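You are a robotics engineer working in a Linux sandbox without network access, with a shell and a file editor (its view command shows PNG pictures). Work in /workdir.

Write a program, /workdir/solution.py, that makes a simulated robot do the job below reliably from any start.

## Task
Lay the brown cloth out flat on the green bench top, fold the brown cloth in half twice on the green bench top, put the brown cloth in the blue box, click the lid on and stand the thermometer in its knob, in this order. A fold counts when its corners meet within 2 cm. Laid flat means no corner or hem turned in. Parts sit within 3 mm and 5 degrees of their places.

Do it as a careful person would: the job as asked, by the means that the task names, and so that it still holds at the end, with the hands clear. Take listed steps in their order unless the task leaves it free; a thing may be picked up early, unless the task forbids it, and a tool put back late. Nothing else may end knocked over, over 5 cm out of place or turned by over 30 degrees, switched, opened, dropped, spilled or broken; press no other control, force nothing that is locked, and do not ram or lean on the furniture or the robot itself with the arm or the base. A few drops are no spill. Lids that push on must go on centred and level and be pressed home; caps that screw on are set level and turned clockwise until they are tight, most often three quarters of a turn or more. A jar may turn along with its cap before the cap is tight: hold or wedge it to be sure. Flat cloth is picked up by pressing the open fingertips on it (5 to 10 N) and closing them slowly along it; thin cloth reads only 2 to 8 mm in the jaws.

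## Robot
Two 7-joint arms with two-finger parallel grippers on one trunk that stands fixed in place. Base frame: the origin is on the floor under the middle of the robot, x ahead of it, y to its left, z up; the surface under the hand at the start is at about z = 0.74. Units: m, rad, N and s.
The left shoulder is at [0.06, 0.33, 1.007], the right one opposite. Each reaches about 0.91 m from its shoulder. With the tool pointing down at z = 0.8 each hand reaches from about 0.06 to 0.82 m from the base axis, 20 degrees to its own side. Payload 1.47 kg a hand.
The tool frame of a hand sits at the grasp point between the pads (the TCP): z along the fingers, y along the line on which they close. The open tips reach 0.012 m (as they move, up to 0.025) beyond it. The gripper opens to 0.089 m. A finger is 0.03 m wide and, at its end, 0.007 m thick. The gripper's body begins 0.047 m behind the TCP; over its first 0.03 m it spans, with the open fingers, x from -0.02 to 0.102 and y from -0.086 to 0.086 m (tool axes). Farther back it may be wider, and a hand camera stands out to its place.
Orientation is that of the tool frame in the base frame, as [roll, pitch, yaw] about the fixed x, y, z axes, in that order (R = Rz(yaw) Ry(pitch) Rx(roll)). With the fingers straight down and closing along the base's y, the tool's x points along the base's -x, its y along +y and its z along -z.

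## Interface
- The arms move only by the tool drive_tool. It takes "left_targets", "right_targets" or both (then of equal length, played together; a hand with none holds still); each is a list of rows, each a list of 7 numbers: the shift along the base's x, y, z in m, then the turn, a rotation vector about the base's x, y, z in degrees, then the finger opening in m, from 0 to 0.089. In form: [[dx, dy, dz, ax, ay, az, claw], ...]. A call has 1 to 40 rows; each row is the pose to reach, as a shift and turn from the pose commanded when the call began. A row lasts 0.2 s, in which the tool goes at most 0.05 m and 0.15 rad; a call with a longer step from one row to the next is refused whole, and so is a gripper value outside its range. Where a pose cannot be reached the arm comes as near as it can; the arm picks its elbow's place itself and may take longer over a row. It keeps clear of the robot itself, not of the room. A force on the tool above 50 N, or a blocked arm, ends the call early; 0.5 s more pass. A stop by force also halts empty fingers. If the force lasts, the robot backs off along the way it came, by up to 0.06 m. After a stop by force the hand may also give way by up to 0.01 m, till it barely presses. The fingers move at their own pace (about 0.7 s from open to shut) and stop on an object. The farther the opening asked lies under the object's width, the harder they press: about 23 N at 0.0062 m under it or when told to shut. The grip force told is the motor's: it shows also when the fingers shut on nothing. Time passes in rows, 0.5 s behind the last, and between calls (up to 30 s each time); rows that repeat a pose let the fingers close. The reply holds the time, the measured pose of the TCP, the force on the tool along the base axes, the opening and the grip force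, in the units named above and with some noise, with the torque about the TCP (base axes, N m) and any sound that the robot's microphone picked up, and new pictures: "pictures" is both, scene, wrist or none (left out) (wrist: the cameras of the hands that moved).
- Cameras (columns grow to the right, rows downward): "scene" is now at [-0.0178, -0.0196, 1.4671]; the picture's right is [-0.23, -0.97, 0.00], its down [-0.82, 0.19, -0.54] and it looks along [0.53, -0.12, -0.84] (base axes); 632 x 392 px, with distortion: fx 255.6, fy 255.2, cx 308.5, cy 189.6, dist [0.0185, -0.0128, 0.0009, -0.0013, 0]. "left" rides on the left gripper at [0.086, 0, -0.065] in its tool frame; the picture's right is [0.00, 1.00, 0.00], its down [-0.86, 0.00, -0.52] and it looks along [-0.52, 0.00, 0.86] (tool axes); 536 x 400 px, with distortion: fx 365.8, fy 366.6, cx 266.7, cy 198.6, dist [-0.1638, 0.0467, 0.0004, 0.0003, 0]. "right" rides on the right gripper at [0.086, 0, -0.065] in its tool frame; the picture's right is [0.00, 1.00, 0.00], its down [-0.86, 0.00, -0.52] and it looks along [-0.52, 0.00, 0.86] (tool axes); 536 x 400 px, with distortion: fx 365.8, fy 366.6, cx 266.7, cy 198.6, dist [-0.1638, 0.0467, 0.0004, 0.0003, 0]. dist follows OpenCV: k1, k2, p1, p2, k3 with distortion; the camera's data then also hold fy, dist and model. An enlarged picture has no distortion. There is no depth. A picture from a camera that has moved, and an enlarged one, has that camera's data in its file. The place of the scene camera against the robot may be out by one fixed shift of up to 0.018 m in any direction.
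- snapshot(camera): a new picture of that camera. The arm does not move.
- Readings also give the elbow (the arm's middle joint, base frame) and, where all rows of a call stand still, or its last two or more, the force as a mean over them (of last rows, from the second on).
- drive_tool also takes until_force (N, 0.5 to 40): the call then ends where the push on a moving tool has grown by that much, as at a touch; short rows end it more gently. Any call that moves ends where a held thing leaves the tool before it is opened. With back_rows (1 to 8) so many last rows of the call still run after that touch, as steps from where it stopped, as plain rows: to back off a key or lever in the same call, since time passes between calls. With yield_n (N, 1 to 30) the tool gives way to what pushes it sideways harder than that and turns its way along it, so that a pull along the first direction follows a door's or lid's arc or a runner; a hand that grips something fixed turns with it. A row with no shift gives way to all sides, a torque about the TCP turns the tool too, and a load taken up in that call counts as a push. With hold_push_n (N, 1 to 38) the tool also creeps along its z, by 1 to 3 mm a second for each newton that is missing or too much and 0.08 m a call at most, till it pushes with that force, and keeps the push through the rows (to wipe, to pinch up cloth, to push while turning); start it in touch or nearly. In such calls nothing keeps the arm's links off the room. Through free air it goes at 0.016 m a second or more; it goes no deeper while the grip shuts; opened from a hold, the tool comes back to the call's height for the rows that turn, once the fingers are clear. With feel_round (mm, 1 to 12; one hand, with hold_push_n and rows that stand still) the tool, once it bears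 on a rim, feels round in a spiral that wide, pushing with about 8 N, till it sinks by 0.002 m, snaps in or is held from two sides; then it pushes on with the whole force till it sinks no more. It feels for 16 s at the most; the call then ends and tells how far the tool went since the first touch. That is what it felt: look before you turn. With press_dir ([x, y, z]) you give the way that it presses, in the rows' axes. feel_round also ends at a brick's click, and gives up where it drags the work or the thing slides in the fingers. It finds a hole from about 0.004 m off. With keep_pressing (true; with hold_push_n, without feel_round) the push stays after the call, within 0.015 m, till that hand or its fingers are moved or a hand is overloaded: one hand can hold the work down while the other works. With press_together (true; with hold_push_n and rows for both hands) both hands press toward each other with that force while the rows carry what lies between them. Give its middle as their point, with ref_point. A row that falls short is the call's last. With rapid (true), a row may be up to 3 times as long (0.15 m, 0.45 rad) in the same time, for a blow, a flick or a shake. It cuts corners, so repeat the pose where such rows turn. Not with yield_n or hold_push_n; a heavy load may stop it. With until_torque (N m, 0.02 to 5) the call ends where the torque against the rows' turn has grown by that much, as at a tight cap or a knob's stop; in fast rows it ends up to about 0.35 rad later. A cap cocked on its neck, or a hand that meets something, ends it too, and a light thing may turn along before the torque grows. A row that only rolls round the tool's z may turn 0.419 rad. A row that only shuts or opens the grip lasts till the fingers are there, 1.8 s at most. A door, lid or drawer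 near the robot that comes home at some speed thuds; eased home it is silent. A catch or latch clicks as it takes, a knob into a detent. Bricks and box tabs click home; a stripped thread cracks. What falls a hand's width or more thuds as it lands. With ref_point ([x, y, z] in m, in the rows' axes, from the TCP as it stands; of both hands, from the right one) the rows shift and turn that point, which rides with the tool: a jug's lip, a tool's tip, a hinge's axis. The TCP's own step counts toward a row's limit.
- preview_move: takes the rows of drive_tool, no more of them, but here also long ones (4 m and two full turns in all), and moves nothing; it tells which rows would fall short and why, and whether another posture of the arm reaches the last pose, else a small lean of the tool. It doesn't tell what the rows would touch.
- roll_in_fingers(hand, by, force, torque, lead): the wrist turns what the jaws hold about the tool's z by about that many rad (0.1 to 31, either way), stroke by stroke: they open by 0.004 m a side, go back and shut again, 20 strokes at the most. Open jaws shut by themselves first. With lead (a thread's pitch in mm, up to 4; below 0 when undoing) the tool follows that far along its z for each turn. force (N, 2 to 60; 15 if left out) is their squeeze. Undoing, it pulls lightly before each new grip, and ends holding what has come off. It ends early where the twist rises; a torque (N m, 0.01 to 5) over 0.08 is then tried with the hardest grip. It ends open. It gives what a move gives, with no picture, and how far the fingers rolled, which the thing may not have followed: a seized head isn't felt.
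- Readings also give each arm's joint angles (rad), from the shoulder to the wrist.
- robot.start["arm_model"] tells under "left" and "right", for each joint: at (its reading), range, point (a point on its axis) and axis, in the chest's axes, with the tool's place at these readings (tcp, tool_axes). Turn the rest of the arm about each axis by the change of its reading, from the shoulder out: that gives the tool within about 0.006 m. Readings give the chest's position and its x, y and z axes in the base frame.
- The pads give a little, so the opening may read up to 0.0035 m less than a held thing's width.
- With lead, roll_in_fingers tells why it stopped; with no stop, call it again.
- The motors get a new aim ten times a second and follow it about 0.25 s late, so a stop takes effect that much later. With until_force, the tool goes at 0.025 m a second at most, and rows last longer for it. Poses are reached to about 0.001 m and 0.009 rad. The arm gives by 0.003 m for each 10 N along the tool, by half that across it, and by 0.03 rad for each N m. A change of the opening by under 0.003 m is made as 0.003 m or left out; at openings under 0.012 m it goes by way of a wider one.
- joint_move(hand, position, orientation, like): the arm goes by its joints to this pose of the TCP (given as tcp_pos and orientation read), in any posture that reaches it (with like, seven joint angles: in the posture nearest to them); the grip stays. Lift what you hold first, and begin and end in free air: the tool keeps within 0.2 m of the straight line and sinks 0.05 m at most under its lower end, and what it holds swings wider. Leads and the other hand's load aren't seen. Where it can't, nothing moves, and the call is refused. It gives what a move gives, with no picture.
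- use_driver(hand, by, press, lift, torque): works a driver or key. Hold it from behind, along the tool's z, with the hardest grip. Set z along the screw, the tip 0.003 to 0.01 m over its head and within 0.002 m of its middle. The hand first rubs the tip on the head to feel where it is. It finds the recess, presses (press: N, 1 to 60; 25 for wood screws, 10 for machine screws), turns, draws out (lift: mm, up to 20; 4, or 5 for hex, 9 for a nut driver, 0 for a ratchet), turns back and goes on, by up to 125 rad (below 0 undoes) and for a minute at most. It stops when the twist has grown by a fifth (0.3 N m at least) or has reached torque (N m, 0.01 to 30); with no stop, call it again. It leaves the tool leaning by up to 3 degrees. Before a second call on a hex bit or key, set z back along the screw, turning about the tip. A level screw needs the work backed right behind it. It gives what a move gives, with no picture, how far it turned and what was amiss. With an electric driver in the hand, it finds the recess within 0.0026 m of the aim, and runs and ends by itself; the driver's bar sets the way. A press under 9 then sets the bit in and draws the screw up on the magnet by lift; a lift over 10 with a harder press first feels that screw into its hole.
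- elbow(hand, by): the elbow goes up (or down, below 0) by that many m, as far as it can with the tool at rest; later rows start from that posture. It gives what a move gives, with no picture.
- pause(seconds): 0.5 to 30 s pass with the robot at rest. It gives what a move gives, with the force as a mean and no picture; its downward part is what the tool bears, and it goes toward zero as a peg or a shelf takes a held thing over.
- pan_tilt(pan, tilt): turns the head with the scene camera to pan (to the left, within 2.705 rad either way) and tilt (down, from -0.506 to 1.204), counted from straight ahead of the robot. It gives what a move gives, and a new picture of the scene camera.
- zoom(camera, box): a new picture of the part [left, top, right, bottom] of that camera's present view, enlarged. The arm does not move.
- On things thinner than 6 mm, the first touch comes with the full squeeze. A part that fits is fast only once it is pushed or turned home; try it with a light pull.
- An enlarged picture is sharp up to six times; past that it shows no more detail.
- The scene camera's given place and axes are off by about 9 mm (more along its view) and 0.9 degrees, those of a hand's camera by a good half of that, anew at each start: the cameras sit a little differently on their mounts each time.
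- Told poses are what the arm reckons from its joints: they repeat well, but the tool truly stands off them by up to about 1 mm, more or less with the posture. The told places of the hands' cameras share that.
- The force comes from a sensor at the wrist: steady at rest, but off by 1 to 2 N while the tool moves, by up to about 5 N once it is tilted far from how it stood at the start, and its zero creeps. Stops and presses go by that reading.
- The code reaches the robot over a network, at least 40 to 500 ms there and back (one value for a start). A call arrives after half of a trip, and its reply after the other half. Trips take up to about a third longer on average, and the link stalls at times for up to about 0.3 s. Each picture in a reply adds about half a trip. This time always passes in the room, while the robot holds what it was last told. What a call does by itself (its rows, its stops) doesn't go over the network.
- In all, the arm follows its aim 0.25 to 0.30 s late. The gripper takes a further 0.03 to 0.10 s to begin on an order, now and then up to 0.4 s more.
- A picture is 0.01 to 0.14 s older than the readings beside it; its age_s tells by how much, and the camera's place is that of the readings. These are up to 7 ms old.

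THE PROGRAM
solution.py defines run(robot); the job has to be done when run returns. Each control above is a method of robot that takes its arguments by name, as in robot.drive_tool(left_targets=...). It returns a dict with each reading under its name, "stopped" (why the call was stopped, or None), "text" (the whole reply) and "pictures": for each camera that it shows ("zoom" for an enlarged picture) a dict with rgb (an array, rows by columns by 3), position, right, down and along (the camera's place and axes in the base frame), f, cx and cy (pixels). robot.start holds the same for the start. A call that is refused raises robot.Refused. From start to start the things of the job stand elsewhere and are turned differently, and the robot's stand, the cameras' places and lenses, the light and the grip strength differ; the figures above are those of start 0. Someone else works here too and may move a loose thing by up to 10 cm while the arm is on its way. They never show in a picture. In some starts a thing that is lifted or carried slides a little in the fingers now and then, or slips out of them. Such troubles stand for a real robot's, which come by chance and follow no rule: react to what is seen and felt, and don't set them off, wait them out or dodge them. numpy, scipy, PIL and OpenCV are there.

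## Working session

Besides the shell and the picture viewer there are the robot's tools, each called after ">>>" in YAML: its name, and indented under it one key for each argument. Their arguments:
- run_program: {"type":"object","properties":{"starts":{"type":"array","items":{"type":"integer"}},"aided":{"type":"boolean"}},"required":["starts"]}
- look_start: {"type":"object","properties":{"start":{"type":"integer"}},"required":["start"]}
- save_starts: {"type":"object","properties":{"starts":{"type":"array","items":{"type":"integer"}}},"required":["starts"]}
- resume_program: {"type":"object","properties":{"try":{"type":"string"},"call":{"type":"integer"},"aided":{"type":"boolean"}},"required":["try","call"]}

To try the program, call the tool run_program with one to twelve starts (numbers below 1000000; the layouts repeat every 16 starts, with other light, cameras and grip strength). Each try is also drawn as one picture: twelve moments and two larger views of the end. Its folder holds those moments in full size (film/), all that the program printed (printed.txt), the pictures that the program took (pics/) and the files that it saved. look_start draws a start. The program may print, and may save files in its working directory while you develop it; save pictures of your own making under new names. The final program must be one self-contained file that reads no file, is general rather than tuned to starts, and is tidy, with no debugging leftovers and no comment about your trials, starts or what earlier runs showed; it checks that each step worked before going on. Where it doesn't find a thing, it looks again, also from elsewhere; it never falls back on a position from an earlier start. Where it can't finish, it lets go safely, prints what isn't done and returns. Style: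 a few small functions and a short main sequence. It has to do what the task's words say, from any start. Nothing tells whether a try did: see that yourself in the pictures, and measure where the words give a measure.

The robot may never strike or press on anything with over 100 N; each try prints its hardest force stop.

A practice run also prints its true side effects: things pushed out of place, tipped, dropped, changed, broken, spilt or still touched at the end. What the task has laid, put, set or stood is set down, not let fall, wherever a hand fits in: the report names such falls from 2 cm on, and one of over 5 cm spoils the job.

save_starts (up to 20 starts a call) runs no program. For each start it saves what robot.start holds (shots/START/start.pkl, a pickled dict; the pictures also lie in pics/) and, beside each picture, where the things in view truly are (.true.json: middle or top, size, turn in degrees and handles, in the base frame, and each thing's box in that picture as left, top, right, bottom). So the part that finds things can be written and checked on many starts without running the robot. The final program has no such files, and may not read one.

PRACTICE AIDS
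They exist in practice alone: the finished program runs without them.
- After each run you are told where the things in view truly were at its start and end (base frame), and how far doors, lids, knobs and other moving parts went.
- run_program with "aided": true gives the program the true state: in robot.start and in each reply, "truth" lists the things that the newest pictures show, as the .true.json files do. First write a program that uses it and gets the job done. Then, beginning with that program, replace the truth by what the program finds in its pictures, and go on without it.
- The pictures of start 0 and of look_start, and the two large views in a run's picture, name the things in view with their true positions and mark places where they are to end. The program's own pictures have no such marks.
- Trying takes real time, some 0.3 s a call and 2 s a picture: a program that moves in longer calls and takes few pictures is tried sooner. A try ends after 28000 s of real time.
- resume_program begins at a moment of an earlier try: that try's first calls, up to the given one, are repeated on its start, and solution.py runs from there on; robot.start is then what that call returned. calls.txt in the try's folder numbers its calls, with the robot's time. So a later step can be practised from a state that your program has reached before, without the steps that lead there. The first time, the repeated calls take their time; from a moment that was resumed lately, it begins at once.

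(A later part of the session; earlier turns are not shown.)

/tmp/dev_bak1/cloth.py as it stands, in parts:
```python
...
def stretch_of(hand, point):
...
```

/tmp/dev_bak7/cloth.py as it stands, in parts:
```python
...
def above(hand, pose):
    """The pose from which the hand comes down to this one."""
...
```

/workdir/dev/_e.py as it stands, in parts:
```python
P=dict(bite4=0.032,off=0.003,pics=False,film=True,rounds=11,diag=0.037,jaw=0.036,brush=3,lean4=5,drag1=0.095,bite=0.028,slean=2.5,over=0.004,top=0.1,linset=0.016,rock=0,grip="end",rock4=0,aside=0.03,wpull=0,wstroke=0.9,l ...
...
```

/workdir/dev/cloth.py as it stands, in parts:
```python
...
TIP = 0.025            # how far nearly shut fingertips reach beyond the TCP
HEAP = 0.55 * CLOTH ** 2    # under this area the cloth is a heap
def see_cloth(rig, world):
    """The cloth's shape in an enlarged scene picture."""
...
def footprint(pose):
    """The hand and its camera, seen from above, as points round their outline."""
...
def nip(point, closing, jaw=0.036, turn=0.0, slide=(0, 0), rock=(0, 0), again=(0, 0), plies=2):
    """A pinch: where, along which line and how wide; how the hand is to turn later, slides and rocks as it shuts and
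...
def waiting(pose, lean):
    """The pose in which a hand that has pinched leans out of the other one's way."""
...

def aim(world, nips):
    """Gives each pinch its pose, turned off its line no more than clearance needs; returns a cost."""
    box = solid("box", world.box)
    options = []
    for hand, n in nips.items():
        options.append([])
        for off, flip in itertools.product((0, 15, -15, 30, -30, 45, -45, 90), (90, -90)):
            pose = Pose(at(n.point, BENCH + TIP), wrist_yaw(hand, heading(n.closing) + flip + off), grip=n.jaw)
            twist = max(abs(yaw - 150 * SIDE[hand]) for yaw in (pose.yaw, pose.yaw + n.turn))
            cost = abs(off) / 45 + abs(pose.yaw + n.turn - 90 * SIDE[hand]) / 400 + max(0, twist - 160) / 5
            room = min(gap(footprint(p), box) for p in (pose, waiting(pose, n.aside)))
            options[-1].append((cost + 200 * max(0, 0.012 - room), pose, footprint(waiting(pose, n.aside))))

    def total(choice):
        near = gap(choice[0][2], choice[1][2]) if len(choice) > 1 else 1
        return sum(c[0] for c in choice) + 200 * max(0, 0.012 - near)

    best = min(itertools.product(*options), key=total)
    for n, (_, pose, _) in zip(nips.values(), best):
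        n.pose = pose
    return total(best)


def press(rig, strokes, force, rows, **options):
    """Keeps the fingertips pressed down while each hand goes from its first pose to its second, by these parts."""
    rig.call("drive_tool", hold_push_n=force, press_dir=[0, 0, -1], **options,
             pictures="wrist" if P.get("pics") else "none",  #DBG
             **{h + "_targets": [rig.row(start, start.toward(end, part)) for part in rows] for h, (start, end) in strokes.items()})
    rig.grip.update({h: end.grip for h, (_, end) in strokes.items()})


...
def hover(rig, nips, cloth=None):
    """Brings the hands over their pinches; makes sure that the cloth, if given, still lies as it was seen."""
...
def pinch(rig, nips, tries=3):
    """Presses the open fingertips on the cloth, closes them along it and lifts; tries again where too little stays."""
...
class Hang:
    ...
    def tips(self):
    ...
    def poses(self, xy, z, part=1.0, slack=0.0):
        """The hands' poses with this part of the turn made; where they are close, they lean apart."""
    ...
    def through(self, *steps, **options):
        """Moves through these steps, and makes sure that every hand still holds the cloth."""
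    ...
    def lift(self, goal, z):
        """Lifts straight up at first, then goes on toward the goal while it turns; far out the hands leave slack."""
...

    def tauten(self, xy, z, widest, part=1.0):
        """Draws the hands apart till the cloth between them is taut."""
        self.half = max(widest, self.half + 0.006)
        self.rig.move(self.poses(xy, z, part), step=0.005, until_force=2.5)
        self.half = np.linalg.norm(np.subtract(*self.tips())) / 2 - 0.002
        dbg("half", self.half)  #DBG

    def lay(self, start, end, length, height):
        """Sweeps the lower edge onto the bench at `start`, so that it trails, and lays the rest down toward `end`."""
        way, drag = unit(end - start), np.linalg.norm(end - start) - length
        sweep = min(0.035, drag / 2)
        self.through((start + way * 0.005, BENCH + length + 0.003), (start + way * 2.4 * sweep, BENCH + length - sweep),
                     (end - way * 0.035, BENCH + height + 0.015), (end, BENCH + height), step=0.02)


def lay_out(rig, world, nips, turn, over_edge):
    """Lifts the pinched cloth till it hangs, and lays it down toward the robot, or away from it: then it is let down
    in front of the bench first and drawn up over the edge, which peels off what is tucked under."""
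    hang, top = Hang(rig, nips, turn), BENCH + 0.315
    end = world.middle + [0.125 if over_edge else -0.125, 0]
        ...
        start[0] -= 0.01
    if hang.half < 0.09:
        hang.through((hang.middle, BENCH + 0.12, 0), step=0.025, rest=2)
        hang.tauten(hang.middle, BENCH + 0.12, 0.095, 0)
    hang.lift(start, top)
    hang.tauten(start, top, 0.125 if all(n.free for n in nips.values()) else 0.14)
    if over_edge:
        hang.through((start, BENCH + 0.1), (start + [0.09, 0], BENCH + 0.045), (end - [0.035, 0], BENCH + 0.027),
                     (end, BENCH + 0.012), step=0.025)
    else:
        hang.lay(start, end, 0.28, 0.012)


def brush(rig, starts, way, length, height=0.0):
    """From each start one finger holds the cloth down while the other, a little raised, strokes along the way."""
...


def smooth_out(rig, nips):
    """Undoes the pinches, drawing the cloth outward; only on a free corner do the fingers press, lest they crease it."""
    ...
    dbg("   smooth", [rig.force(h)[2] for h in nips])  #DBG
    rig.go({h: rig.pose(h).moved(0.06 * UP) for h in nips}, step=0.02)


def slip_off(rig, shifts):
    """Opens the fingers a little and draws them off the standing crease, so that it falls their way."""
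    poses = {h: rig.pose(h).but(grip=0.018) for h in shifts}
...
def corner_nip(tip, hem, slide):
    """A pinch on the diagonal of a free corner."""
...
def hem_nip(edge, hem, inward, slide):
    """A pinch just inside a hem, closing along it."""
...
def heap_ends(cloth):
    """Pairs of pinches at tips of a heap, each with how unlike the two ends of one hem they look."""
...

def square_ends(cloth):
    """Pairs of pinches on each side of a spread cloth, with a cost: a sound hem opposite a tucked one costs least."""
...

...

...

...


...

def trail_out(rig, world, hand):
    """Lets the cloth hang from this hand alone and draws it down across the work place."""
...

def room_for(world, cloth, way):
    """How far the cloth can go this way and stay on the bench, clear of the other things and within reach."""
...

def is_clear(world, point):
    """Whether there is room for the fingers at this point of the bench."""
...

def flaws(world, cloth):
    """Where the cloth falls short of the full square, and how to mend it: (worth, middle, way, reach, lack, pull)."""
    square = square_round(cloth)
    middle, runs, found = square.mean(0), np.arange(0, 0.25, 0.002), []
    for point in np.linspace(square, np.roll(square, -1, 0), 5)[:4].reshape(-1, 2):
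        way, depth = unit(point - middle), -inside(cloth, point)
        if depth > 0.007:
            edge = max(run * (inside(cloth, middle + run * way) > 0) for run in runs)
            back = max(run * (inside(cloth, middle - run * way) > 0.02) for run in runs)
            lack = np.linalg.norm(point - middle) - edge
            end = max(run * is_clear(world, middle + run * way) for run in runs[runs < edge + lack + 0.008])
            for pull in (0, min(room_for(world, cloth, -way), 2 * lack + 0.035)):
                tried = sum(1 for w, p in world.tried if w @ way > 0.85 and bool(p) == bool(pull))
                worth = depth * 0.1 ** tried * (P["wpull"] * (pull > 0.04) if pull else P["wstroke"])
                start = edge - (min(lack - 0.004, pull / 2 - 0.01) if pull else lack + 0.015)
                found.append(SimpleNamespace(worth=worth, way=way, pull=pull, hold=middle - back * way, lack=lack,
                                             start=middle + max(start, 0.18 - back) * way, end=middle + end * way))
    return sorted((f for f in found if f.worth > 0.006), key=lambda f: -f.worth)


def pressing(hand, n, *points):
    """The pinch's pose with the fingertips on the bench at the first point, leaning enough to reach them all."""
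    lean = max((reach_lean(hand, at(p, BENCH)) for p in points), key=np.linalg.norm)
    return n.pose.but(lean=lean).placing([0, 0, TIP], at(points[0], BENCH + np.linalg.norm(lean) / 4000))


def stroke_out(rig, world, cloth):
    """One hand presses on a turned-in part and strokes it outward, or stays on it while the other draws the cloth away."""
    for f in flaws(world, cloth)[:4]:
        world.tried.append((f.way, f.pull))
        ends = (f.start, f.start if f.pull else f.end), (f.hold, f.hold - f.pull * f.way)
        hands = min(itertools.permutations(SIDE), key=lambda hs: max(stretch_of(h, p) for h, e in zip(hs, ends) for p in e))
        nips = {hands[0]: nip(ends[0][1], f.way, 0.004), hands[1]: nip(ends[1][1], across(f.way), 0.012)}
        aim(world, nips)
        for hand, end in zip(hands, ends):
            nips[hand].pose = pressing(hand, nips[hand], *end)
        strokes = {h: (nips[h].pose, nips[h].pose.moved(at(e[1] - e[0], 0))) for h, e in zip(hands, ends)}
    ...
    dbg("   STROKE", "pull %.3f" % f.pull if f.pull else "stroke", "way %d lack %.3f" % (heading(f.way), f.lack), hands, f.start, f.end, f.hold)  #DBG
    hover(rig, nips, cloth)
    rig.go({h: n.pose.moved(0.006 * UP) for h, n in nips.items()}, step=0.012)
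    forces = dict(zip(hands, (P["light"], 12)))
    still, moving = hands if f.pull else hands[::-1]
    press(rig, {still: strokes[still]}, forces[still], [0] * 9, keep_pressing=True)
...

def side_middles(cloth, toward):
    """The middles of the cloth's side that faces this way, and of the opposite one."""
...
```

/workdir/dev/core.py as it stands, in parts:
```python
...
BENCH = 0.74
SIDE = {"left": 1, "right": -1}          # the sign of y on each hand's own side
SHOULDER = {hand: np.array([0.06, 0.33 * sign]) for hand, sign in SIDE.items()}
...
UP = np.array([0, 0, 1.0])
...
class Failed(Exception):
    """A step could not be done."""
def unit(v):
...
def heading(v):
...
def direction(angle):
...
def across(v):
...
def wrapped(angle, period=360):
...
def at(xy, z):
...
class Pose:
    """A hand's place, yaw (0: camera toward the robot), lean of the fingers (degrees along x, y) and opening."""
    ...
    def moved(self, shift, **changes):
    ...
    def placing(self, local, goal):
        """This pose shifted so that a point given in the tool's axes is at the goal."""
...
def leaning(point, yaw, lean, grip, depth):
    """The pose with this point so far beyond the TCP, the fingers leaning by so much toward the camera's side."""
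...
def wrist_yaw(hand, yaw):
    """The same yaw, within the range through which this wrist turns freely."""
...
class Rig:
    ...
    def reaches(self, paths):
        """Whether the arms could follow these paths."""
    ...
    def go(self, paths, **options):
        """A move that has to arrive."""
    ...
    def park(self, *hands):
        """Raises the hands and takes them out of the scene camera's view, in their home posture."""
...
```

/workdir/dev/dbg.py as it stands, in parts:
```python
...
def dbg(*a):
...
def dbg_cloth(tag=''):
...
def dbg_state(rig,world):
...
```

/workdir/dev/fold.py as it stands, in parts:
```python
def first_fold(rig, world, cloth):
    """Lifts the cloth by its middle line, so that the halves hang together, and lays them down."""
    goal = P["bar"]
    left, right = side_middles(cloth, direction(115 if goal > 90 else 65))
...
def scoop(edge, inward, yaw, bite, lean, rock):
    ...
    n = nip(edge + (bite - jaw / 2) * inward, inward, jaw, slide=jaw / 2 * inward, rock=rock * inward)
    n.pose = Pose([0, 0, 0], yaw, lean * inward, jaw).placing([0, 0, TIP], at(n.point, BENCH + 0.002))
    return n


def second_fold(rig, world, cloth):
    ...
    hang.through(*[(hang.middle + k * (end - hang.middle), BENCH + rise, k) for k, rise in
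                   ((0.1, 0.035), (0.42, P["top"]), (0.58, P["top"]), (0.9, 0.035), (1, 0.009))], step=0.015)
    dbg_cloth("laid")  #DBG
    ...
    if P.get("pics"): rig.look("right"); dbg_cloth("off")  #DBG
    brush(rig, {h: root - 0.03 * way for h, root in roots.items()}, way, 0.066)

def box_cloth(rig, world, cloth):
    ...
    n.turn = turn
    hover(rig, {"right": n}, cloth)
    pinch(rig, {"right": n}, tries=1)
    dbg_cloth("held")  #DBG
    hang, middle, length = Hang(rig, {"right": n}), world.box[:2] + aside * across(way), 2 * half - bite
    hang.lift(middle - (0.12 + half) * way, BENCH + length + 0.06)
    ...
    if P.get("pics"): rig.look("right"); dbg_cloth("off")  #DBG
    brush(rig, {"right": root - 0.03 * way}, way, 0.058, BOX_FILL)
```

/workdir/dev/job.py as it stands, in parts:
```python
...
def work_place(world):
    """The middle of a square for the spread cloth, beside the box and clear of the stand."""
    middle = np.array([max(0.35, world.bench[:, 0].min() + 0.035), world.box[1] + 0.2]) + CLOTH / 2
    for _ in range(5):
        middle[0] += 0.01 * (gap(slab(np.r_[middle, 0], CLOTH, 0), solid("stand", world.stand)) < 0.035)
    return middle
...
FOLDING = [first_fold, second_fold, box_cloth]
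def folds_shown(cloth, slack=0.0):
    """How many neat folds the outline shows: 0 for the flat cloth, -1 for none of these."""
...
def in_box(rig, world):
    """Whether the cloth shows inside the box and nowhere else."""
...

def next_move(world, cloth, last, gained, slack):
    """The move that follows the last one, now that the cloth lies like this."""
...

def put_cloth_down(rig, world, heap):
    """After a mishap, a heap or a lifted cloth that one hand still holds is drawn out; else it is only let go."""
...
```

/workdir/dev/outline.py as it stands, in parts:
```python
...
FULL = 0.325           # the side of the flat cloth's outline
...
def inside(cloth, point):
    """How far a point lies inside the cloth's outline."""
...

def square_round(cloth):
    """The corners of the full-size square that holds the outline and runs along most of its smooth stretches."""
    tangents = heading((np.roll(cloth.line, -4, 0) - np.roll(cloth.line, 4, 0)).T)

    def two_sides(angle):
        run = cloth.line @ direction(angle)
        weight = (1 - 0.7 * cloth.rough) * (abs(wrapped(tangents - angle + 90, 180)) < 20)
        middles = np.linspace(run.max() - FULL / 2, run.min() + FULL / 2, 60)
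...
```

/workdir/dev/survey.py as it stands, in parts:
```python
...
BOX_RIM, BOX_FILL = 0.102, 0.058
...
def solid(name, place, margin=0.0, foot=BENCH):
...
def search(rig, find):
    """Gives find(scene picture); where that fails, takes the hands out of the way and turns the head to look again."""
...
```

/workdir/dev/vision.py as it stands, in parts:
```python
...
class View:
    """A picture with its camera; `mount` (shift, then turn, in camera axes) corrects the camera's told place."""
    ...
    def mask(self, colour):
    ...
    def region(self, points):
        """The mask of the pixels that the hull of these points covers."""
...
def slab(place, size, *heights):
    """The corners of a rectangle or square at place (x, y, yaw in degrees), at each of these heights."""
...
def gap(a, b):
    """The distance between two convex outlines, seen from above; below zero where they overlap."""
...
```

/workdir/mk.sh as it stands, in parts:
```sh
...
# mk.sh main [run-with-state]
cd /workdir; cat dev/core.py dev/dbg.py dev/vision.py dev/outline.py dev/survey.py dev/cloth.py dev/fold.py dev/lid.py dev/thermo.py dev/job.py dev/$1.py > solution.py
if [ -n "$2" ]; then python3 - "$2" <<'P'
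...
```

```bash
cd /workdir && cat dev/lid.py
```

```text
# ------------------------------------------------------------------ taking and setting down rigid things

def look_from(rig, hand, pose):
    rig.go({hand: pose}, rest=2, pictures="wrist")
    return View(rig.last["pictures"][hand], hand, rig.mounts[hand])


def carried(pose, place, goal, turn=0.0):
    """The pose that brings a thing held at this place to the goal, turned about the vertical."""
    spin = Rot.from_euler("z", turn, degrees=True)
    return Pose(at(goal, 0) + spin.apply(pose.pos - at(place, 0)), pose.yaw + turn,
                spin.apply(at(pose.lean, 0))[:2], pose.grip)


def shut_on(rig, hand, pose, width):
    rig.go({hand: pose.but(grip=0.0)}, rest=1)
    if abs(rig.width(hand) + 0.001 - width) > 0.004:
        raise Failed("the %s hand did not get hold" % hand)
    return pose.but(grip=0.0)


def seize(rig, hand, grip, shift_seen, width):
    """Takes a last look from just above the grip, comes down by feel and shuts; gives the holding pose."""
    rig.go({hand: above(hand, grip)}, step=0.048)
    shift = shift_seen(look_from(rig, hand, grip.moved(0.05 * UP)))
    if np.linalg.norm(shift) > 0.007:
        raise Failed("the thing to be taken has moved")
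    grip = grip.moved(at(shift, 0))
    rig.move({hand: [grip.moved(0.04 * UP), grip]}, step=0.01, until_force=5)
    short = rig.pose(hand).pos[2] - grip.pos[2]
    if short > 0.004:
        raise Failed("the fingers come down on something")
    return shut_on(rig, hand, grip.moved(max(short, 0) * UP), width)


def set_down(rig, hand, pose, opening):
    """Lowers what the hand holds till it touches, near this pose, and opens the fingers."""
    rig.go({hand: pose.moved(0.014 * UP)}, step=0.02)
    rig.move({hand: pose.moved(-0.006 * UP)}, step=0.002, until_force=2.5)
    rig.go({hand: rig.pose(hand).but(grip=opening)}, rest=1)


def withdraw(rig, hand):
    rig.go({hand: rig.pose(hand).moved(0.07 * UP)}, step=0.025)


def push_down(rig, force, rows=8, **options):
    """Presses with the right hand where it stands; gives the height of its TCP afterwards."""
    rig.call("drive_tool", right_targets=[[0.0] * 7] * rows, hold_push_n=force, **options)
    return rig.pose("right").pos[2]


# ------------------------------------------------------------------ the lid

KNOB = 0.032
SEATED = BENCH + BOX_RIM - LID_PLUG      # the height of the lid's foot on the closed box


def see_knob(view, place, foot=BENCH):
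    """Where the knob of a lid whose foot is at this height stands in a hand's picture."""
    knob = lambda p: rings(at(p, foot), [(LID_PLATE, KNOB / 2), (LID_HEIGHT - 0.0005, KNOB / 2)])
    near = view.region(slab(np.r_[place[:2], 0], 0.08, foot, foot + LID_HEIGHT))
    points = edge_points(view, largest(view.mask("blue") & near, 400, "knob"), (-1, 0, 0.3))
    found, misfit = fit_shape(knob, [(view, points)], place)
    dbg("   KNOB", found[:2], "%.2f" % misfit, dbg_true("lid"))  #DBG
    if misfit > 2.6:
        raise Failed("the knob does not look as it should")
    return found[:2]


def take_lid(rig, world, hand):
    """Grips the knob square to the lid's edges, leaning about the closing line if the reach calls for it."""
    tips = at(world.lid, BENCH + LID_PLATE + 0.004)
    lean = 1.3 * np.linalg.norm(reach_lean(hand, tips))
    yaw = wrist_yaw(hand, heading(tips[:2] - SHOULDER[hand]) + 180) if lean else 110 * SIDE[hand]
    yaw += wrapped(world.lid[2] - yaw, 90)
    grip = leaning(tips + (0.012 + 0.015 * np.sin(np.radians(lean))) * UP, yaw, lean, 0.06, 0.01)
    return seize(rig, hand, grip, lambda view: see_knob(view, world.lid) - world.lid[:2], KNOB)


def shift_lid(rig, world, place):
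    """Carries the lid low over the bench with the left hand and sets it down at a new place."""
    swept = np.vstack([solid("lid", p) for p in (world.lid, place)])
    lift = UP * (0.016 if all(gap(swept, o) > 0.02 for o in small_things(rig, world)) else 0.06)
    grip = take_lid(rig, world, "left")
    goal = carried(grip, world.lid, place, wrapped(place[2] - world.lid[2], 90))
    rig.go({"left": [grip.moved(lift), goal.moved(lift)]}, step=0.03)
    set_down(rig, "left", goal, 0.06)
    withdraw(rig, "left")
    rig.park("left")
    locate(rig, world, "lid")


def lid_askew(rig, world, foot):
    """By how many degrees the lid, held over the box, is turned against it in the scene camera."""
    view = rig.zoom(rig.look("scene"), solid("lid", world.box, 0.04, foot))
    contour = largest(view.mask("white") & view.region(solid("lid", world.box, 0.03, foot)), 400, "lid")
    place, misfit = fit_shape(lambda p: solid("lid", p, 0, foot), [(view, edge_points(view, contour, (1, 0, 0), "green"))],
                              world.box, [world.box[2]])
    dbg("   ASKEW", place - world.box, "%.2f" % misfit, dbg_true("lid"), dbg_true("box")); dbg_save("askew", [view])  #DBG
    return wrapped(place[2] - world.box[2], 90) if misfit < 2.6 else 0.0


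def click_home(rig, seat):
    """Lowers the lid on the box and presses it; feels round first if it stays on the rim. Tells whether it clicked."""
    heard = len(rig.sounds)
    rig.move({"right": seat.moved(-0.003 * UP)}, step=0.002, until_force=5)
    if push_down(rig, 10, 4) > seat.pos[2] + 0.006:
        push_down(rig, 12, 2, feel_round=6)
    for force in (28, 38):
        depth = seat.pos[2] - push_down(rig, force)
        dbg("   pressed", depth, dbg_true("lid"), dbg_true("box"), rig.sounds[heard:])  #DBG
        if any("snap" in sound or "click" in sound for sound in rig.sounds[heard:]):
            return True
    return False


def close_box(rig, world):
    """Brings the lid within the right hand's reach, sets it on the box and presses it home."""
    locate(rig, world, "box")
    locate(rig, world, "lid")
    if stretch_of("right", world.lid) > 0.68:
        shift_lid(rig, world, np.r_[world.middle - [0, 0.03], world.box[2]])
    grip = take_lid(rig, world, "right")
    seat = carried(grip, grip.pos, world.box, wrapped(world.box[2] - world.lid[2], 90)).moved((SEATED - BENCH) * UP)
    over = seat.moved(0.025 * UP)
    rig.go({"right": [grip.but(pos=at(grip.pos, over.pos[2])), over]}, rest=1)
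    for _ in range(2):
        askew = lid_askew(rig, world, SEATED + 0.025)
        seat.yaw -= askew * (abs(askew) > 0.7)
        rig.go({"right": seat.moved(0.02 * UP)})
        if click_home(rig, seat):
            rig.go({"right": rig.pose("right").but(grip=0.06)}, rest=1)
            withdraw(rig, "right")
            world.lid = world.box
            return
        rig.go({"right": seat.moved(0.025 * UP)}, step=0.01, rest=1)
    rig.go({"right": grip.but(pos=at(grip.pos, over.pos[2]))})
    set_down(rig, "right", grip, 0.06)
    raise Failed("the lid does not click on")
```

```bash
cd /workdir && cat > /tmp/stagepics.py <<'EOF'
# stagepics.py run n cam : files of camera `cam` taken after the n-th last "cloth" zoom (approx: by listing order)
import sys,glob,os,re
d='/workdir/runs/'+sys.argv[1]+'/pics/'
fs=sorted(glob.glob(d+'*.png'))
a,b=map(int,sys.argv[3].split(':')) if len(sys.argv)>3 else (0,0)
l=[f for f in fs if re.search(sys.argv[2],f)]
print(' '.join(l[a:b if b else None]))
EOF
for s in 3 5 6 11; do grep -E "box_cloth|TRUE cloth (held|hung|laid|off)" runs/051_start$s/log.txt | tail -17| grep -E "press<pinch|pinch<box|TRUE" | cut -c1-170; done; python3 mont.py pics/a.png 7 270 $(for s in 3 5 6 11; do python3 /tmp/stagepics.py 051_start$s _right -9:-2; done)
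```

```text
[133] go<pinch<box_cloth  t=277.3 | r [0.3396, 0.0251, 0.7709] y-89 l[5, 0] F[0.0, 0.4, 0.4] w0.044
[134] press<pinch<box_cloth  t=279.3 | r [0.3404, 0.0252, 0.7652] y-89 l[5, 0] F[-1.6, -2.4, 7.5] w0.0443
[135] press<pinch<box_cloth  t=282.7 | r [0.3633, 0.0268, 0.7676] y-90 l[5, 0] F[-0.9, -1.0, 7.7] w0.0037
[136] pinch<box_cloth<pack_cloth  t=284.0 | r [0.3619, 0.0251, 0.7829] y-90 l[5, 0] F[-0.1, 0.3, 0.0] w0.0037
   TRUE cloth held  0.25 0.776 d [13, 10, 26, 38, 17, 29]
   TRUE cloth hung  0.12 0.944 d [13, 7, 241, 252, 17, 249]
   TRUE cloth laid  0.25 0.862 d [14, 8, 185, 169, 17, 182]
   TRUE cloth off  0.26 0.862 d [10, 5, 195, 189, 11, 197]
[127] go<pinch<box_cloth  t=255.4 | r [0.3304, -0.052, 0.7721] y-38 l[3, 4] F[-0.6, 0.0, 0.3] w0.0564
[128] press<pinch<box_cloth  t=257.5 | r [0.3302, -0.0514, 0.7642] y-38 l[3, 4] F[-2.6, -1.4, 8.1] w0.0572
[129] press<pinch<box_cloth  t=260.9 | r [0.349, -0.0286, 0.768] y-38 l[4, 4] F[-1.5, -1.7, 7.1] w0.0044
[130] pinch<box_cloth<pack_cloth  t=262.2 | r [0.3478, -0.0294, 0.7848] y-38 l[3, 4] F[-0.3, -0.1, 0.0] w0.0039
   TRUE cloth held  0.25 0.781 d [12, 4, 34, 45, 16, 36]
   TRUE cloth hung  0.12 1.002 d [14, 4, 261, 278, 17, 264]
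   TRUE cloth laid  0.28 0.86 d [13, 4, 196, 195, 16, 196]
   TRUE cloth off  0.29 0.86 d [25, 6, 227, 215, 26, 230]
[103] go<pinch<box_cloth  t=191.5 | r [0.3399, 0.03, 0.7715] y-92 l[5, 0] F[1.1, 0.4, 0.1] w0.0442
[104] press<pinch<box_cloth  t=193.5 | r [0.34, 0.0299, 0.7655] y-92 l[5, 0] F[-1.1, -2.7, 7.6] w0.0445
[105] press<pinch<box_cloth  t=196.7 | r [0.3622, 0.0312, 0.7676] y-92 l[5, 0] F[-1.4, 0.2, 7.3] w0.0035
[106] pinch<box_cloth<pack_cloth  t=197.9 | r [0.3616, 0.0289, 0.7837] y-92 l[5, 0] F[0.2, 0.1, 0.6] w0.0035
   TRUE cloth held  0.24 0.793 d [16, 11, 25, 21, 20, 28]
   TRUE cloth hung  0.1 0.96 d [19, 14, 26, 17, 23, 29]
   TRUE cloth laid  0.22 0.842 d [20, 11, 29, 15, 25, 29]
   TRUE cloth off  0.23 0.83 d [12, 8, 19, 12, 18, 16]
[152] go<pinch<box_cloth  t=299.3 | r [0.3883, -0.0494, 0.7719] y-47 l[4, 4] F[0.2, -0.2, -0.7] w0.0563
[153] press<pinch<box_cloth  t=301.3 | r [0.3883, -0.0486, 0.7643] y-47 l[3, 3] F[-2.5, -1.3, 6.8] w0.0571
[154] press<pinch<box_cloth  t=304.7 | r [0.4105, -0.0285, 0.7681] y-47 l[4, 3] F[-1.2, -1.4, 8.6] w0.0039
[155] pinch<box_cloth<pack_cloth  t=306.0 | r [0.4087, -0.0303, 0.7833] y-46 l[3, 3] F[-0.3, 0.0, -0.9] w0.0039
   TRUE cloth held  0.24 0.779 d [10, 6, 4, 20, 16, 10]
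   TRUE cloth hung  0.09 1.002 d [11, 6, 4, 21, 17, 10]
   TRUE cloth laid  0.25 0.83 d [11, 5, 5, 21, 16, 10]
   TRUE cloth off  0.26 0.822 d [16, 3, 21, 23, 19, 20]
```

View /workdir/pics/a.png

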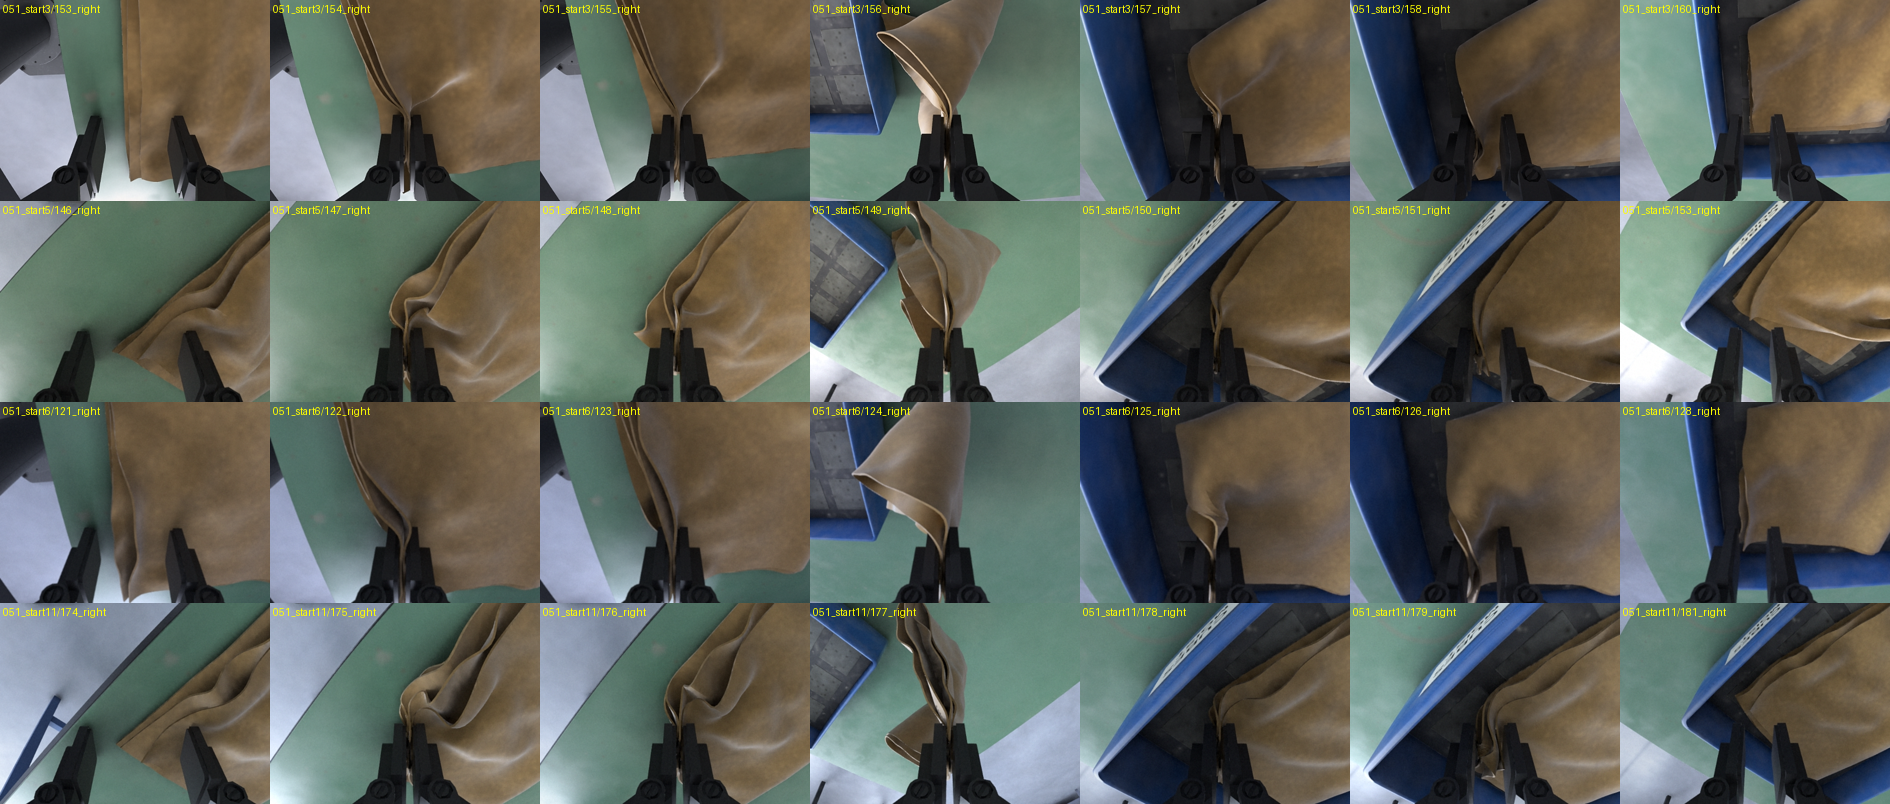

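```bash
cd /workdir && cp -r dev /tmp/dev_bak9 && python3 - <<'EOF'
s=open('dev/cloth.py').read()
def sub(a,b,new):
    global s
    i=s.index(a); j=s.index(b,i) if b else len(s)
    s=s[:i]+new+s[j:]
sub('def aim(','def press(','''def tilted(hand, point, yaw, jaw):
    """The pose with both fingertips on the bench at this point, tilted about the closing line as the reach calls for."""
    share = direction(yaw + 180) @ unit(point - SHOULDER[hand])
    tilt = np.clip(max(stretch_of(hand, point) - 0.7, 0) / 0.0043 / share, -60, 60)
    return leaning(at(point, BENCH + abs(tilt) / 4500), yaw, tilt, jaw, TIP), tilt


def aim(world, nips):
    """Gives each pinch its pose, turned off its line no more than clearance needs; returns a cost."""
    box = solid("box", world.box)
    options = []
    for hand, n in nips.items():
        options.append([])
        for off, flip in itertools.product((0, 15, -15, 30, -30, 45, -45, 90), (90, -90)):
            pose, tilt = tilted(hand, n.point, wrist_yaw(hand, heading(n.closing) + flip + off), n.jaw)
            twist = max(abs(yaw - 150 * SIDE[hand]) for yaw in (pose.yaw, pose.yaw + n.turn))
            cost = abs(off) / 45 + abs(pose.yaw + n.turn - 90 * SIDE[hand]) / 400 + max(0, twist - 160) / 5
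            cost += abs(tilt) / 60 + max(0, tilt - 33, -tilt - 12)
            room = min(gap(footprint(p), box) for p in (pose, waiting(pose, n.aside)))
            options[-1].append((cost + 200 * max(0, 0.012 - room), pose, footprint(waiting(pose, n.aside))))

    def total(choice):
        near = gap(choice[0][2], choice[1][2]) if len(choice) > 1 else 1
        return sum(c[0] for c in choice) + 200 * max(0, 0.012 - near)

    best = min(itertools.product(*options), key=total)
    for n, (_, pose, _) in zip(nips.values(), best):
        n.pose = pose
    return total(best)


''')
sub('    def tauten(','    def lay(','''    def tauten(self, xy, z, widest, part=1.0):
        """Draws the hands apart till the cloth between them is taut; tells whether they felt that."""
        self.half = max(widest, self.half + 0.006)
        taut = self.rig.move(self.poses(xy, z, part), step=0.003, until_force=1.6)
        self.half = np.linalg.norm(np.subtract(*self.tips())) / 2 - 0.002
        dbg("half", self.half)  #DBG
        return bool(taut)

''')
s=s.replace('''    if hang.half < 0.09:
        hang.through((hang.middle, BENCH + 0.12, 0), step=0.025, rest=2)
        hang.tauten(hang.middle, BENCH + 0.12, 0.095, 0)
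    hang.lift(start, top)
    hang.tauten(start, top, 0.125 if all(n.free for n in nips.values()) else 0.14)
''','''    taut = False
    if hang.half < 0.09:
        hang.through((hang.middle, BENCH + 0.12, 0), step=0.025, rest=2)
        taut = hang.tauten(hang.middle, BENCH + 0.12, 0.095, 0)
    hang.lift(start, top)
    if not taut:
        hang.tauten(start, top, 0.125 if all(n.free for n in nips.values()) else 0.14)
''')
sub('def brush(','def smooth_out','''def brush(rig, strokes, length, height=0.0):
    """From each (start, way) one finger holds the cloth down while the other, a little raised, strokes along the way."""
    paths = {}
    for hand, (start, way) in strokes.items():
        yaw = min((wrist_yaw(hand, heading(way) + side) for side in (90, -90)),
                  key=lambda yaw: abs(yaw - rig.pose(hand).yaw) + 0.1 * abs(yaw - 90 * SIDE[hand]))
        pose = Pose([0, 0, 0], yaw, P["brush"] * way, 0.012).placing([0, 0, TIP], at(start, BENCH + height + 0.01))
        paths[hand] = pose, pose.moved(at(way * (length - 0.012) / 2, 0), grip=length)
    rig.go({h: [pose.moved(0.04 * UP), pose.moved(0.015 * UP)] for h, (pose, _) in paths.items()}, step=0.015)
    rig.go({h: pose for h, (pose, _) in paths.items()}, step=0.008)
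    press(rig, paths, 5, np.r_[[0] * 6, np.linspace(0, 1, 14)])
    rig.go({h: rig.pose(h).moved(0.05 * UP) for h in paths}, step=0.02,
           pictures="wrist" if P.get("pics") else "none",  #DBG
           )


''')
s=s.replace('''    rig.go({h: rig.pose(h).moved(0.06 * UP) for h in nips}, step=0.02)
''','''    rig.go({h: rig.pose(h).moved(0.06 * UP) for h in nips}, step=0.02)
    if P["cbrush"] and all(n.free for n in nips.values()):
        ways = {h: unit(shift[:2]) for h, shift in outward.items()}
        brush(rig, {h: (rig.pose(h).pos[:2] - 0.03 * way, way) for h, way in ways.items()}, 0.075)
''')
sub('def square_ends','def trail_out','''def square_ends(world, cloth):
    """Pairs of pinches on each side of a spread cloth, with how many more lays would be needed after theirs."""
    square, runs = square_round(cloth, world.scraped), np.arange(0, FULL, 0.005)
    hems = [unit(square[k - 3] - square[k]) for k in range(4)]

    def nearest(corner, hem):
        distances = np.linalg.norm((corner + runs[:, None] * hem)[:, None] - cloth.line, axis=2)
        return distances.min(1), distances.argmin(1)

    def end(corner, hem, inward, lack):
        depth, index = nearest(corner, hem)
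        options = [(0.4 + 8 * runs[k] + 60 * max(depth[k - 4:k + 5].max() - lack, 0) + cloth.rough[index[k - 4:k + 5]].mean(),
                    hem_nip(cloth.line[index[k]], hem, inward, True)) for k in range(7, 28)]
        options += [(0.3 * tip.doubt + 8 * abs((tip.pos - corner) @ hem) + 60 * max((tip.pos - corner) @ inward - lack - 0.01, 0),
                     corner_nip(tip, hem, True)) for tip in cloth.tips
                    if abs(tip.ahead @ tip.behind) < 0.5 and unit(tip.ahead + tip.behind) @ unit(hem + inward) > 0.9]
        return min(options, key=lambda option: option[0])

    lacks = [np.median(nearest(corner, hem)[0]) for corner, hem in zip(square, hems)]
    tucked = np.clip((np.array(lacks) - 0.005) / 0.01, 0, 1)
    blunt = np.clip([(-inside(cloth, corner) - 0.009) / 0.01 for corner in square], 0, 1)
    dbg("   tucked", [int(heading(-across(h))) for h in hems], np.round(lacks, 3), blunt.round(1), "scraped", np.round(world.scraped))  #DBG
    for k, hem in enumerate(hems):
        (first, a), (second, b) = end(square[k], hem, across(hem), lacks[k]), end(square[k - 3], -hem, across(hem), lacks[k])
        one, other = (max(tucked[side], blunt[corner] - tucked[k]) for side, corner in ((k - 1, k), (k - 3, k - 3)))
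        more = max(2 * tucked[k], one + other) + one * other
        yield 0.5 * (first + second) + 1.5 * more + 0.7 * is_scraped(world, across(hem)) - 8 * lacks[k - 2], a, b


def is_scraped(world, outward):
    """Whether the hem that faces this way has been drawn over the bench's edge."""
    return any(abs(wrapped(angle - heading(outward))) < 45 for angle in world.scraped)


def hem_plans(world, cloth):
    """Ways to take the cloth by both ends of one hem, as (cost, pinches, turn, over the edge), the likeliest first."""
    pairs = [(cost + 6, a, b) for cost, a, b in heap_ends(cloth)] + (list(square_ends(world, cloth)) if cloth.area > HEAP else [])
    plans = []
    for cost, *ends in pairs:
        cost += sum(world.shun for n in ends for p in world.let_go if np.linalg.norm(n.point - p) < 0.05)
        span = ends[0].point - ends[1].point
        if np.linalg.norm(span) < 0.09:
            continue
        for hands, over_edge in ((("left", "right"), False), (("right", "left"), True)):
            nips = {h: SimpleNamespace(**vars(n)) for h, n in zip(hands, ends)}
            turn = wrapped(90 - heading(nips["left"].point - nips["right"].point))
            for h, n in nips.items():
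                n.turn = turn + wrapped(-90 * SIDE[h] - heading(n.hem) - turn)
            if np.linalg.norm(span) < 0.175:
                nips["left"].aside = 25 * unit(nips["right"].point - nips["left"].point)
            if abs(turn) < 115 and max(stretch_of(h, n.point) for h, n in nips.items()) < 0.84:
                plans.append((cost + abs(turn) / 400 - over_edge * (0.5 if cloth.area < HEAP else 5), nips, turn, over_edge))
    plans = [(cost + aim(world, nips), nips, *rest) for cost, nips, *rest in sorted(plans, key=lambda p: p[0])[:7]]
    return sorted(plans, key=lambda p: p[0])


''')
s=s.replace('''    lay_out(rig, world, nips, turn, over_edge)
    smooth_out(rig, nips)
''','''    lay_out(rig, world, nips, turn, over_edge)
    world.scraped, world.held_far = [angle + turn for angle in world.scraped] + [180] * over_edge, over_edge
    smooth_out(rig, nips)
''')
sub('def room_for','def is_clear','')
sub('def flaws','def side_middles','''def flaws(world, cloth):
    """Strokes along the weave, the longest first, for where a hem falls short although nothing is tucked under it."""
    square, runs, found = square_round(cloth, world.scraped), np.arange(0, FULL, 0.002), []
    for corner, following in zip(square, np.roll(square, -1, 0)):
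        way = across(unit(corner - following))
        for point in np.linspace(corner, following, 11)[1::2]:
            within = [run for run in runs if inside(cloth, point - run * way) > 0]
            tried = any(w @ way > 0.7 and np.linalg.norm(p - point) < 0.1 for p, w in world.tried)
            if is_scraped(world, way) and not tried and within and within[0] > 0.014 and np.ptp(within) > 0.2:
                end = next(run for run in np.r_[runs - 0.006] if is_clear(world, point - run * way) or run > within[0])
                found.append(SimpleNamespace(lack=within[0], way=way, point=point, hold=point - (within[-1] - 0.02) * way, end=point - end * way,
                                             start=point - min(2 * within[0] + 0.015, within[-1] - 0.2) * way))
    return sorted(found, key=lambda f: -f.lack)


def stroke_out(rig, world, cloth):
    """One hand holds the cloth down while the other strokes a turned-in part outward."""
    for f in flaws(world, cloth)[:4]:
        world.tried.append((f.point, f.way))
        hands = min(itertools.permutations(SIDE), key=lambda hs: max(stretch_of(hs[0], f.end), stretch_of(hs[1], f.hold)))
        nips = {hands[0]: nip(f.end, f.way, 0.004), hands[1]: nip(f.hold, across(f.way), 0.012)}
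        aim(world, nips)
        end, hold = (n.pose for n in nips.values())
        start = nips[hands[0]].pose = end.moved(at(f.start - f.end, 0))
        if rig.reaches({hands[0]: [above(hands[0], start), start, end], hands[1]: [above(hands[1], hold), hold, hold]}):
            break
    else:
        raise Failed("the turned-in part is out of reach")
    dbg("   STROKE", "stroke", "way %d lack %.3f" % (heading(f.way), f.lack), hands, f.start, f.end, f.hold)  #DBG
    hover(rig, nips, cloth)
    rig.go({h: n.pose.moved(0.006 * UP) for h, n in nips.items()}, step=0.012)
    press(rig, {hands[1]: (hold, hold)}, 12, [0] * 9, keep_pressing=True)
    press(rig, {hands[0]: (start, end)}, P["light"], np.r_[[0] * 8, np.linspace(0, 1, 24), 1])


''')
open('dev/cloth.py','w').write(s)

s=open('dev/outline.py').read()
s=s.replace('''def square_round(cloth):
    """The corners of the full-size square that holds the outline and runs along most of its smooth stretches."""
    tangents = heading((np.roll(cloth.line, -4, 0) - np.roll(cloth.line, 4, 0)).T)
''','''def square_round(cloth, sound):
    """The corners of the full-size square that holds the outline and runs along most of its smooth stretches;
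    those that face the given ways are more likely to be true hems."""
    tangents = heading((np.roll(cloth.line, -4, 0) - np.roll(cloth.line, 4, 0)).T)
    trust = (1 - 0.7 * cloth.rough) * (1 + (abs(wrapped(tangents[:, None] - 90 - np.array(sound))) < 30).any(1))
''').replace("weight = (1 - 0.7 * cloth.rough) * (abs","weight = trust * (abs")
open('dev/outline.py','w').write(s)

s=open('dev/fold.py').read()
s=s.replace('goal = P["bar"]','goal = 0 if world.held_far else 175')
s=s.replace('''    n.pose = Pose([0, 0, 0], yaw, lean * inward, jaw).placing([0, 0, TIP], at(n.point, BENCH + 0.002))
    return n
''','''    n.pose, n.edge = Pose([0, 0, 0], yaw, lean * inward, jaw).placing([0, 0, TIP], at(n.point, BENCH + 0.002)), edge
    return n


def scoop_up(rig, nips, cloth):
    """Takes these grips and peels the edge up a little; puts it back if a ply is seen to stay on the bench."""
    hover(rig, nips, cloth)
    pinch(rig, nips, tries=1)
    held = {h: rig.pose(h) for h in nips}
    rig.go({h: held[h].moved(at(0.02 * n.closing, 0.015)) for h, n in nips.items()}, step=0.012, rest=2, pictures="wrist")
    dbg_cloth("held")  #DBG
    for hand, n in nips.items():
        view = View(rig.last["pictures"][hand], hand, rig.mounts[hand])
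        left = view.mask("brown")[view.region(slab(np.r_[n.edge + 0.016 * n.closing, heading(n.closing)], 0.016, BENCH))].mean()
        dbg("   LEFT", hand, "%.2f" % left)  #DBG
        if left > 0.5:
            rig.go(held, step=0.012)
            raise Failed("a ply stays on the bench")
''')
s=s.replace('''    hover(rig, nips, cloth)
    pinch(rig, nips, tries=1)
    dbg_cloth("held")  #DBG
    turn = wrapped(heading(way)''','''    scoop_up(rig, nips, cloth)
    turn = wrapped(heading(way)''')
s=s.replace("((0.1, 0.035), (0.42, P[\"top\"]), (0.58, P[\"top\"]), (0.9, 0.035), (1, 0.009))","((0.37, P[\"top\"]), (0.54, P[\"top\"]), (0.89, 0.035), (1, 0.009))")
s=s.replace("brush(rig, {h: root - 0.03 * way for h, root in roots.items()}, way, 0.066)","brush(rig, {h: (root - 0.03 * way, way) for h, root in roots.items()}, 0.066)")
s=s.replace('''    hover(rig, {"right": n}, cloth)
    pinch(rig, {"right": n}, tries=1)
    dbg_cloth("held")  #DBG
''','''    scoop_up(rig, {"right": n}, cloth)
''')
s=s.replace('brush(rig, {"right": root - 0.03 * way}, way, 0.058, BOX_FILL)','brush(rig, {"right": (root - 0.03 * way, way)}, 0.058, BOX_FILL)')
open('dev/fold.py','w').write(s)

s=open('dev/job.py').read()
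s=s.replace("max(0.35, world.bench","max(0.3, world.bench").replace("for _ in range(5):\n        middle","for _ in range(10):\n        middle")
sub('def next_move','def put_cloth_down','''def next_move(world, cloth, last, slack):
    """The move that follows the last one, now that the cloth lies like this."""
    shown = folds_shown(cloth, slack)
    if last in ([spread_once] + FOLDING)[shown:shown + 2]:
        return FOLDING[shown]
    return stroke_out if cloth.area > HEAP and flaws(world, cloth) else spread_once


def pack_cloth(rig, world, move=None):
    """Spreads the cloth, folds it twice and lays it in the box; spreads it anew where a fold doesn't come out neat."""
    area, hangs, world.let_go, world.tried, world.scraped = 0, 0, [], [], []
    for _ in range(P["rounds"]):
        cloth = see_cloth(rig, world)
        gained, area = cloth.area > area + 0.0004, cloth.area
        world.tried = [] if move is spread_once else world.tried[:-1] if gained else world.tried
        world.scraped = world.scraped if area > HEAP else []
        if _time.time() - _T0 > P["limit"]: break  #DBG
        move = next_move(world, cloth, move, 0.001 * np.clip(hangs - 4, 0, 6))
        world.shun, hangs = 0.1 if gained else 1.0, hangs + (move is spread_once)
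        dbg("STAGE", FOLDING.index(move) if move in FOLDING else -1 - (move is stroke_out), "real %d" % (_time.time() - _T0)); dbg_state(rig, world)  #DBG
        P["pics"] = P["film"] and move in FOLDING  #DBG
        try:
            move(rig, world, cloth)
        except Failed as trouble:
            dbg("FAILED", trouble)  #DBG
            put_cloth_down(rig, world, move is spread_once and cloth.area < HEAP)
        if move is spread_once:
            world.let_go = [rig.pose(hand).pos[:2] for hand in SIDE]
        rig.park()
        if move is box_cloth and in_box(rig, world):
            return
    raise Failed("the cloth does not come out neat")


''')
open('dev/job.py','w').write(s)
import re
for m in ('m1','m3'):
    s=open(f'dev/{m}.py').read()
    s=re.sub(r'P=dict\(.*\)','P=dict(bite4=0.03,off=0.003,pics=False,film=True,rounds=13,diag=0.037,jaw=0.036,brush=3,lean4=5,drag1=0.095,bite=0.028,slean=3.2,over=0.004,top=0.1,linset=0.016,rock=4,grip="end",rock4=8,aside=0.03,light=2,limit=1300,cbrush=True)',s,count=1)
    open(f'dev/{m}.py','w').write(s)
EOF
grep -n "def slab" -A10 dev/vision.py; python3 - <<'EOF'
FOLD=['f1','f2','box']
for shown in (-1,0,1,2): print(shown,(['sp']+FOLD)[shown:shown+2])
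EOF
```

```text
105:def slab(place, size, *heights):
106-    """The corners of a rectangle or square at place (x, y, yaw in degrees), at each of these heights."""
107-    half = np.array([direction(place[2]), direction(place[2] + 90)]) * np.reshape(size, (-1, 1)) / 2
108-    return np.array([at(place[:2] + np.dot(signs, half), z) for z in heights
109-                     for signs in ((1, 1), (-1, 1), (-1, -1), (1, -1))])
110-
111-
112-def rings(centre, profile, frame=Rot.identity()):
113-    """Points round a turned shape, given as (height along the frame's z, radius) pairs."""
114-    circle = direction(np.arange(0, 360, 10)).T
115-    return centre + frame.apply(np.vstack([np.column_stack([r * circle, np.full(36, z)]) for z, r in profile]))
-1 []
0 ['sp', 'f1']
1 ['f1', 'f2']
2 ['f2', 'box']
```

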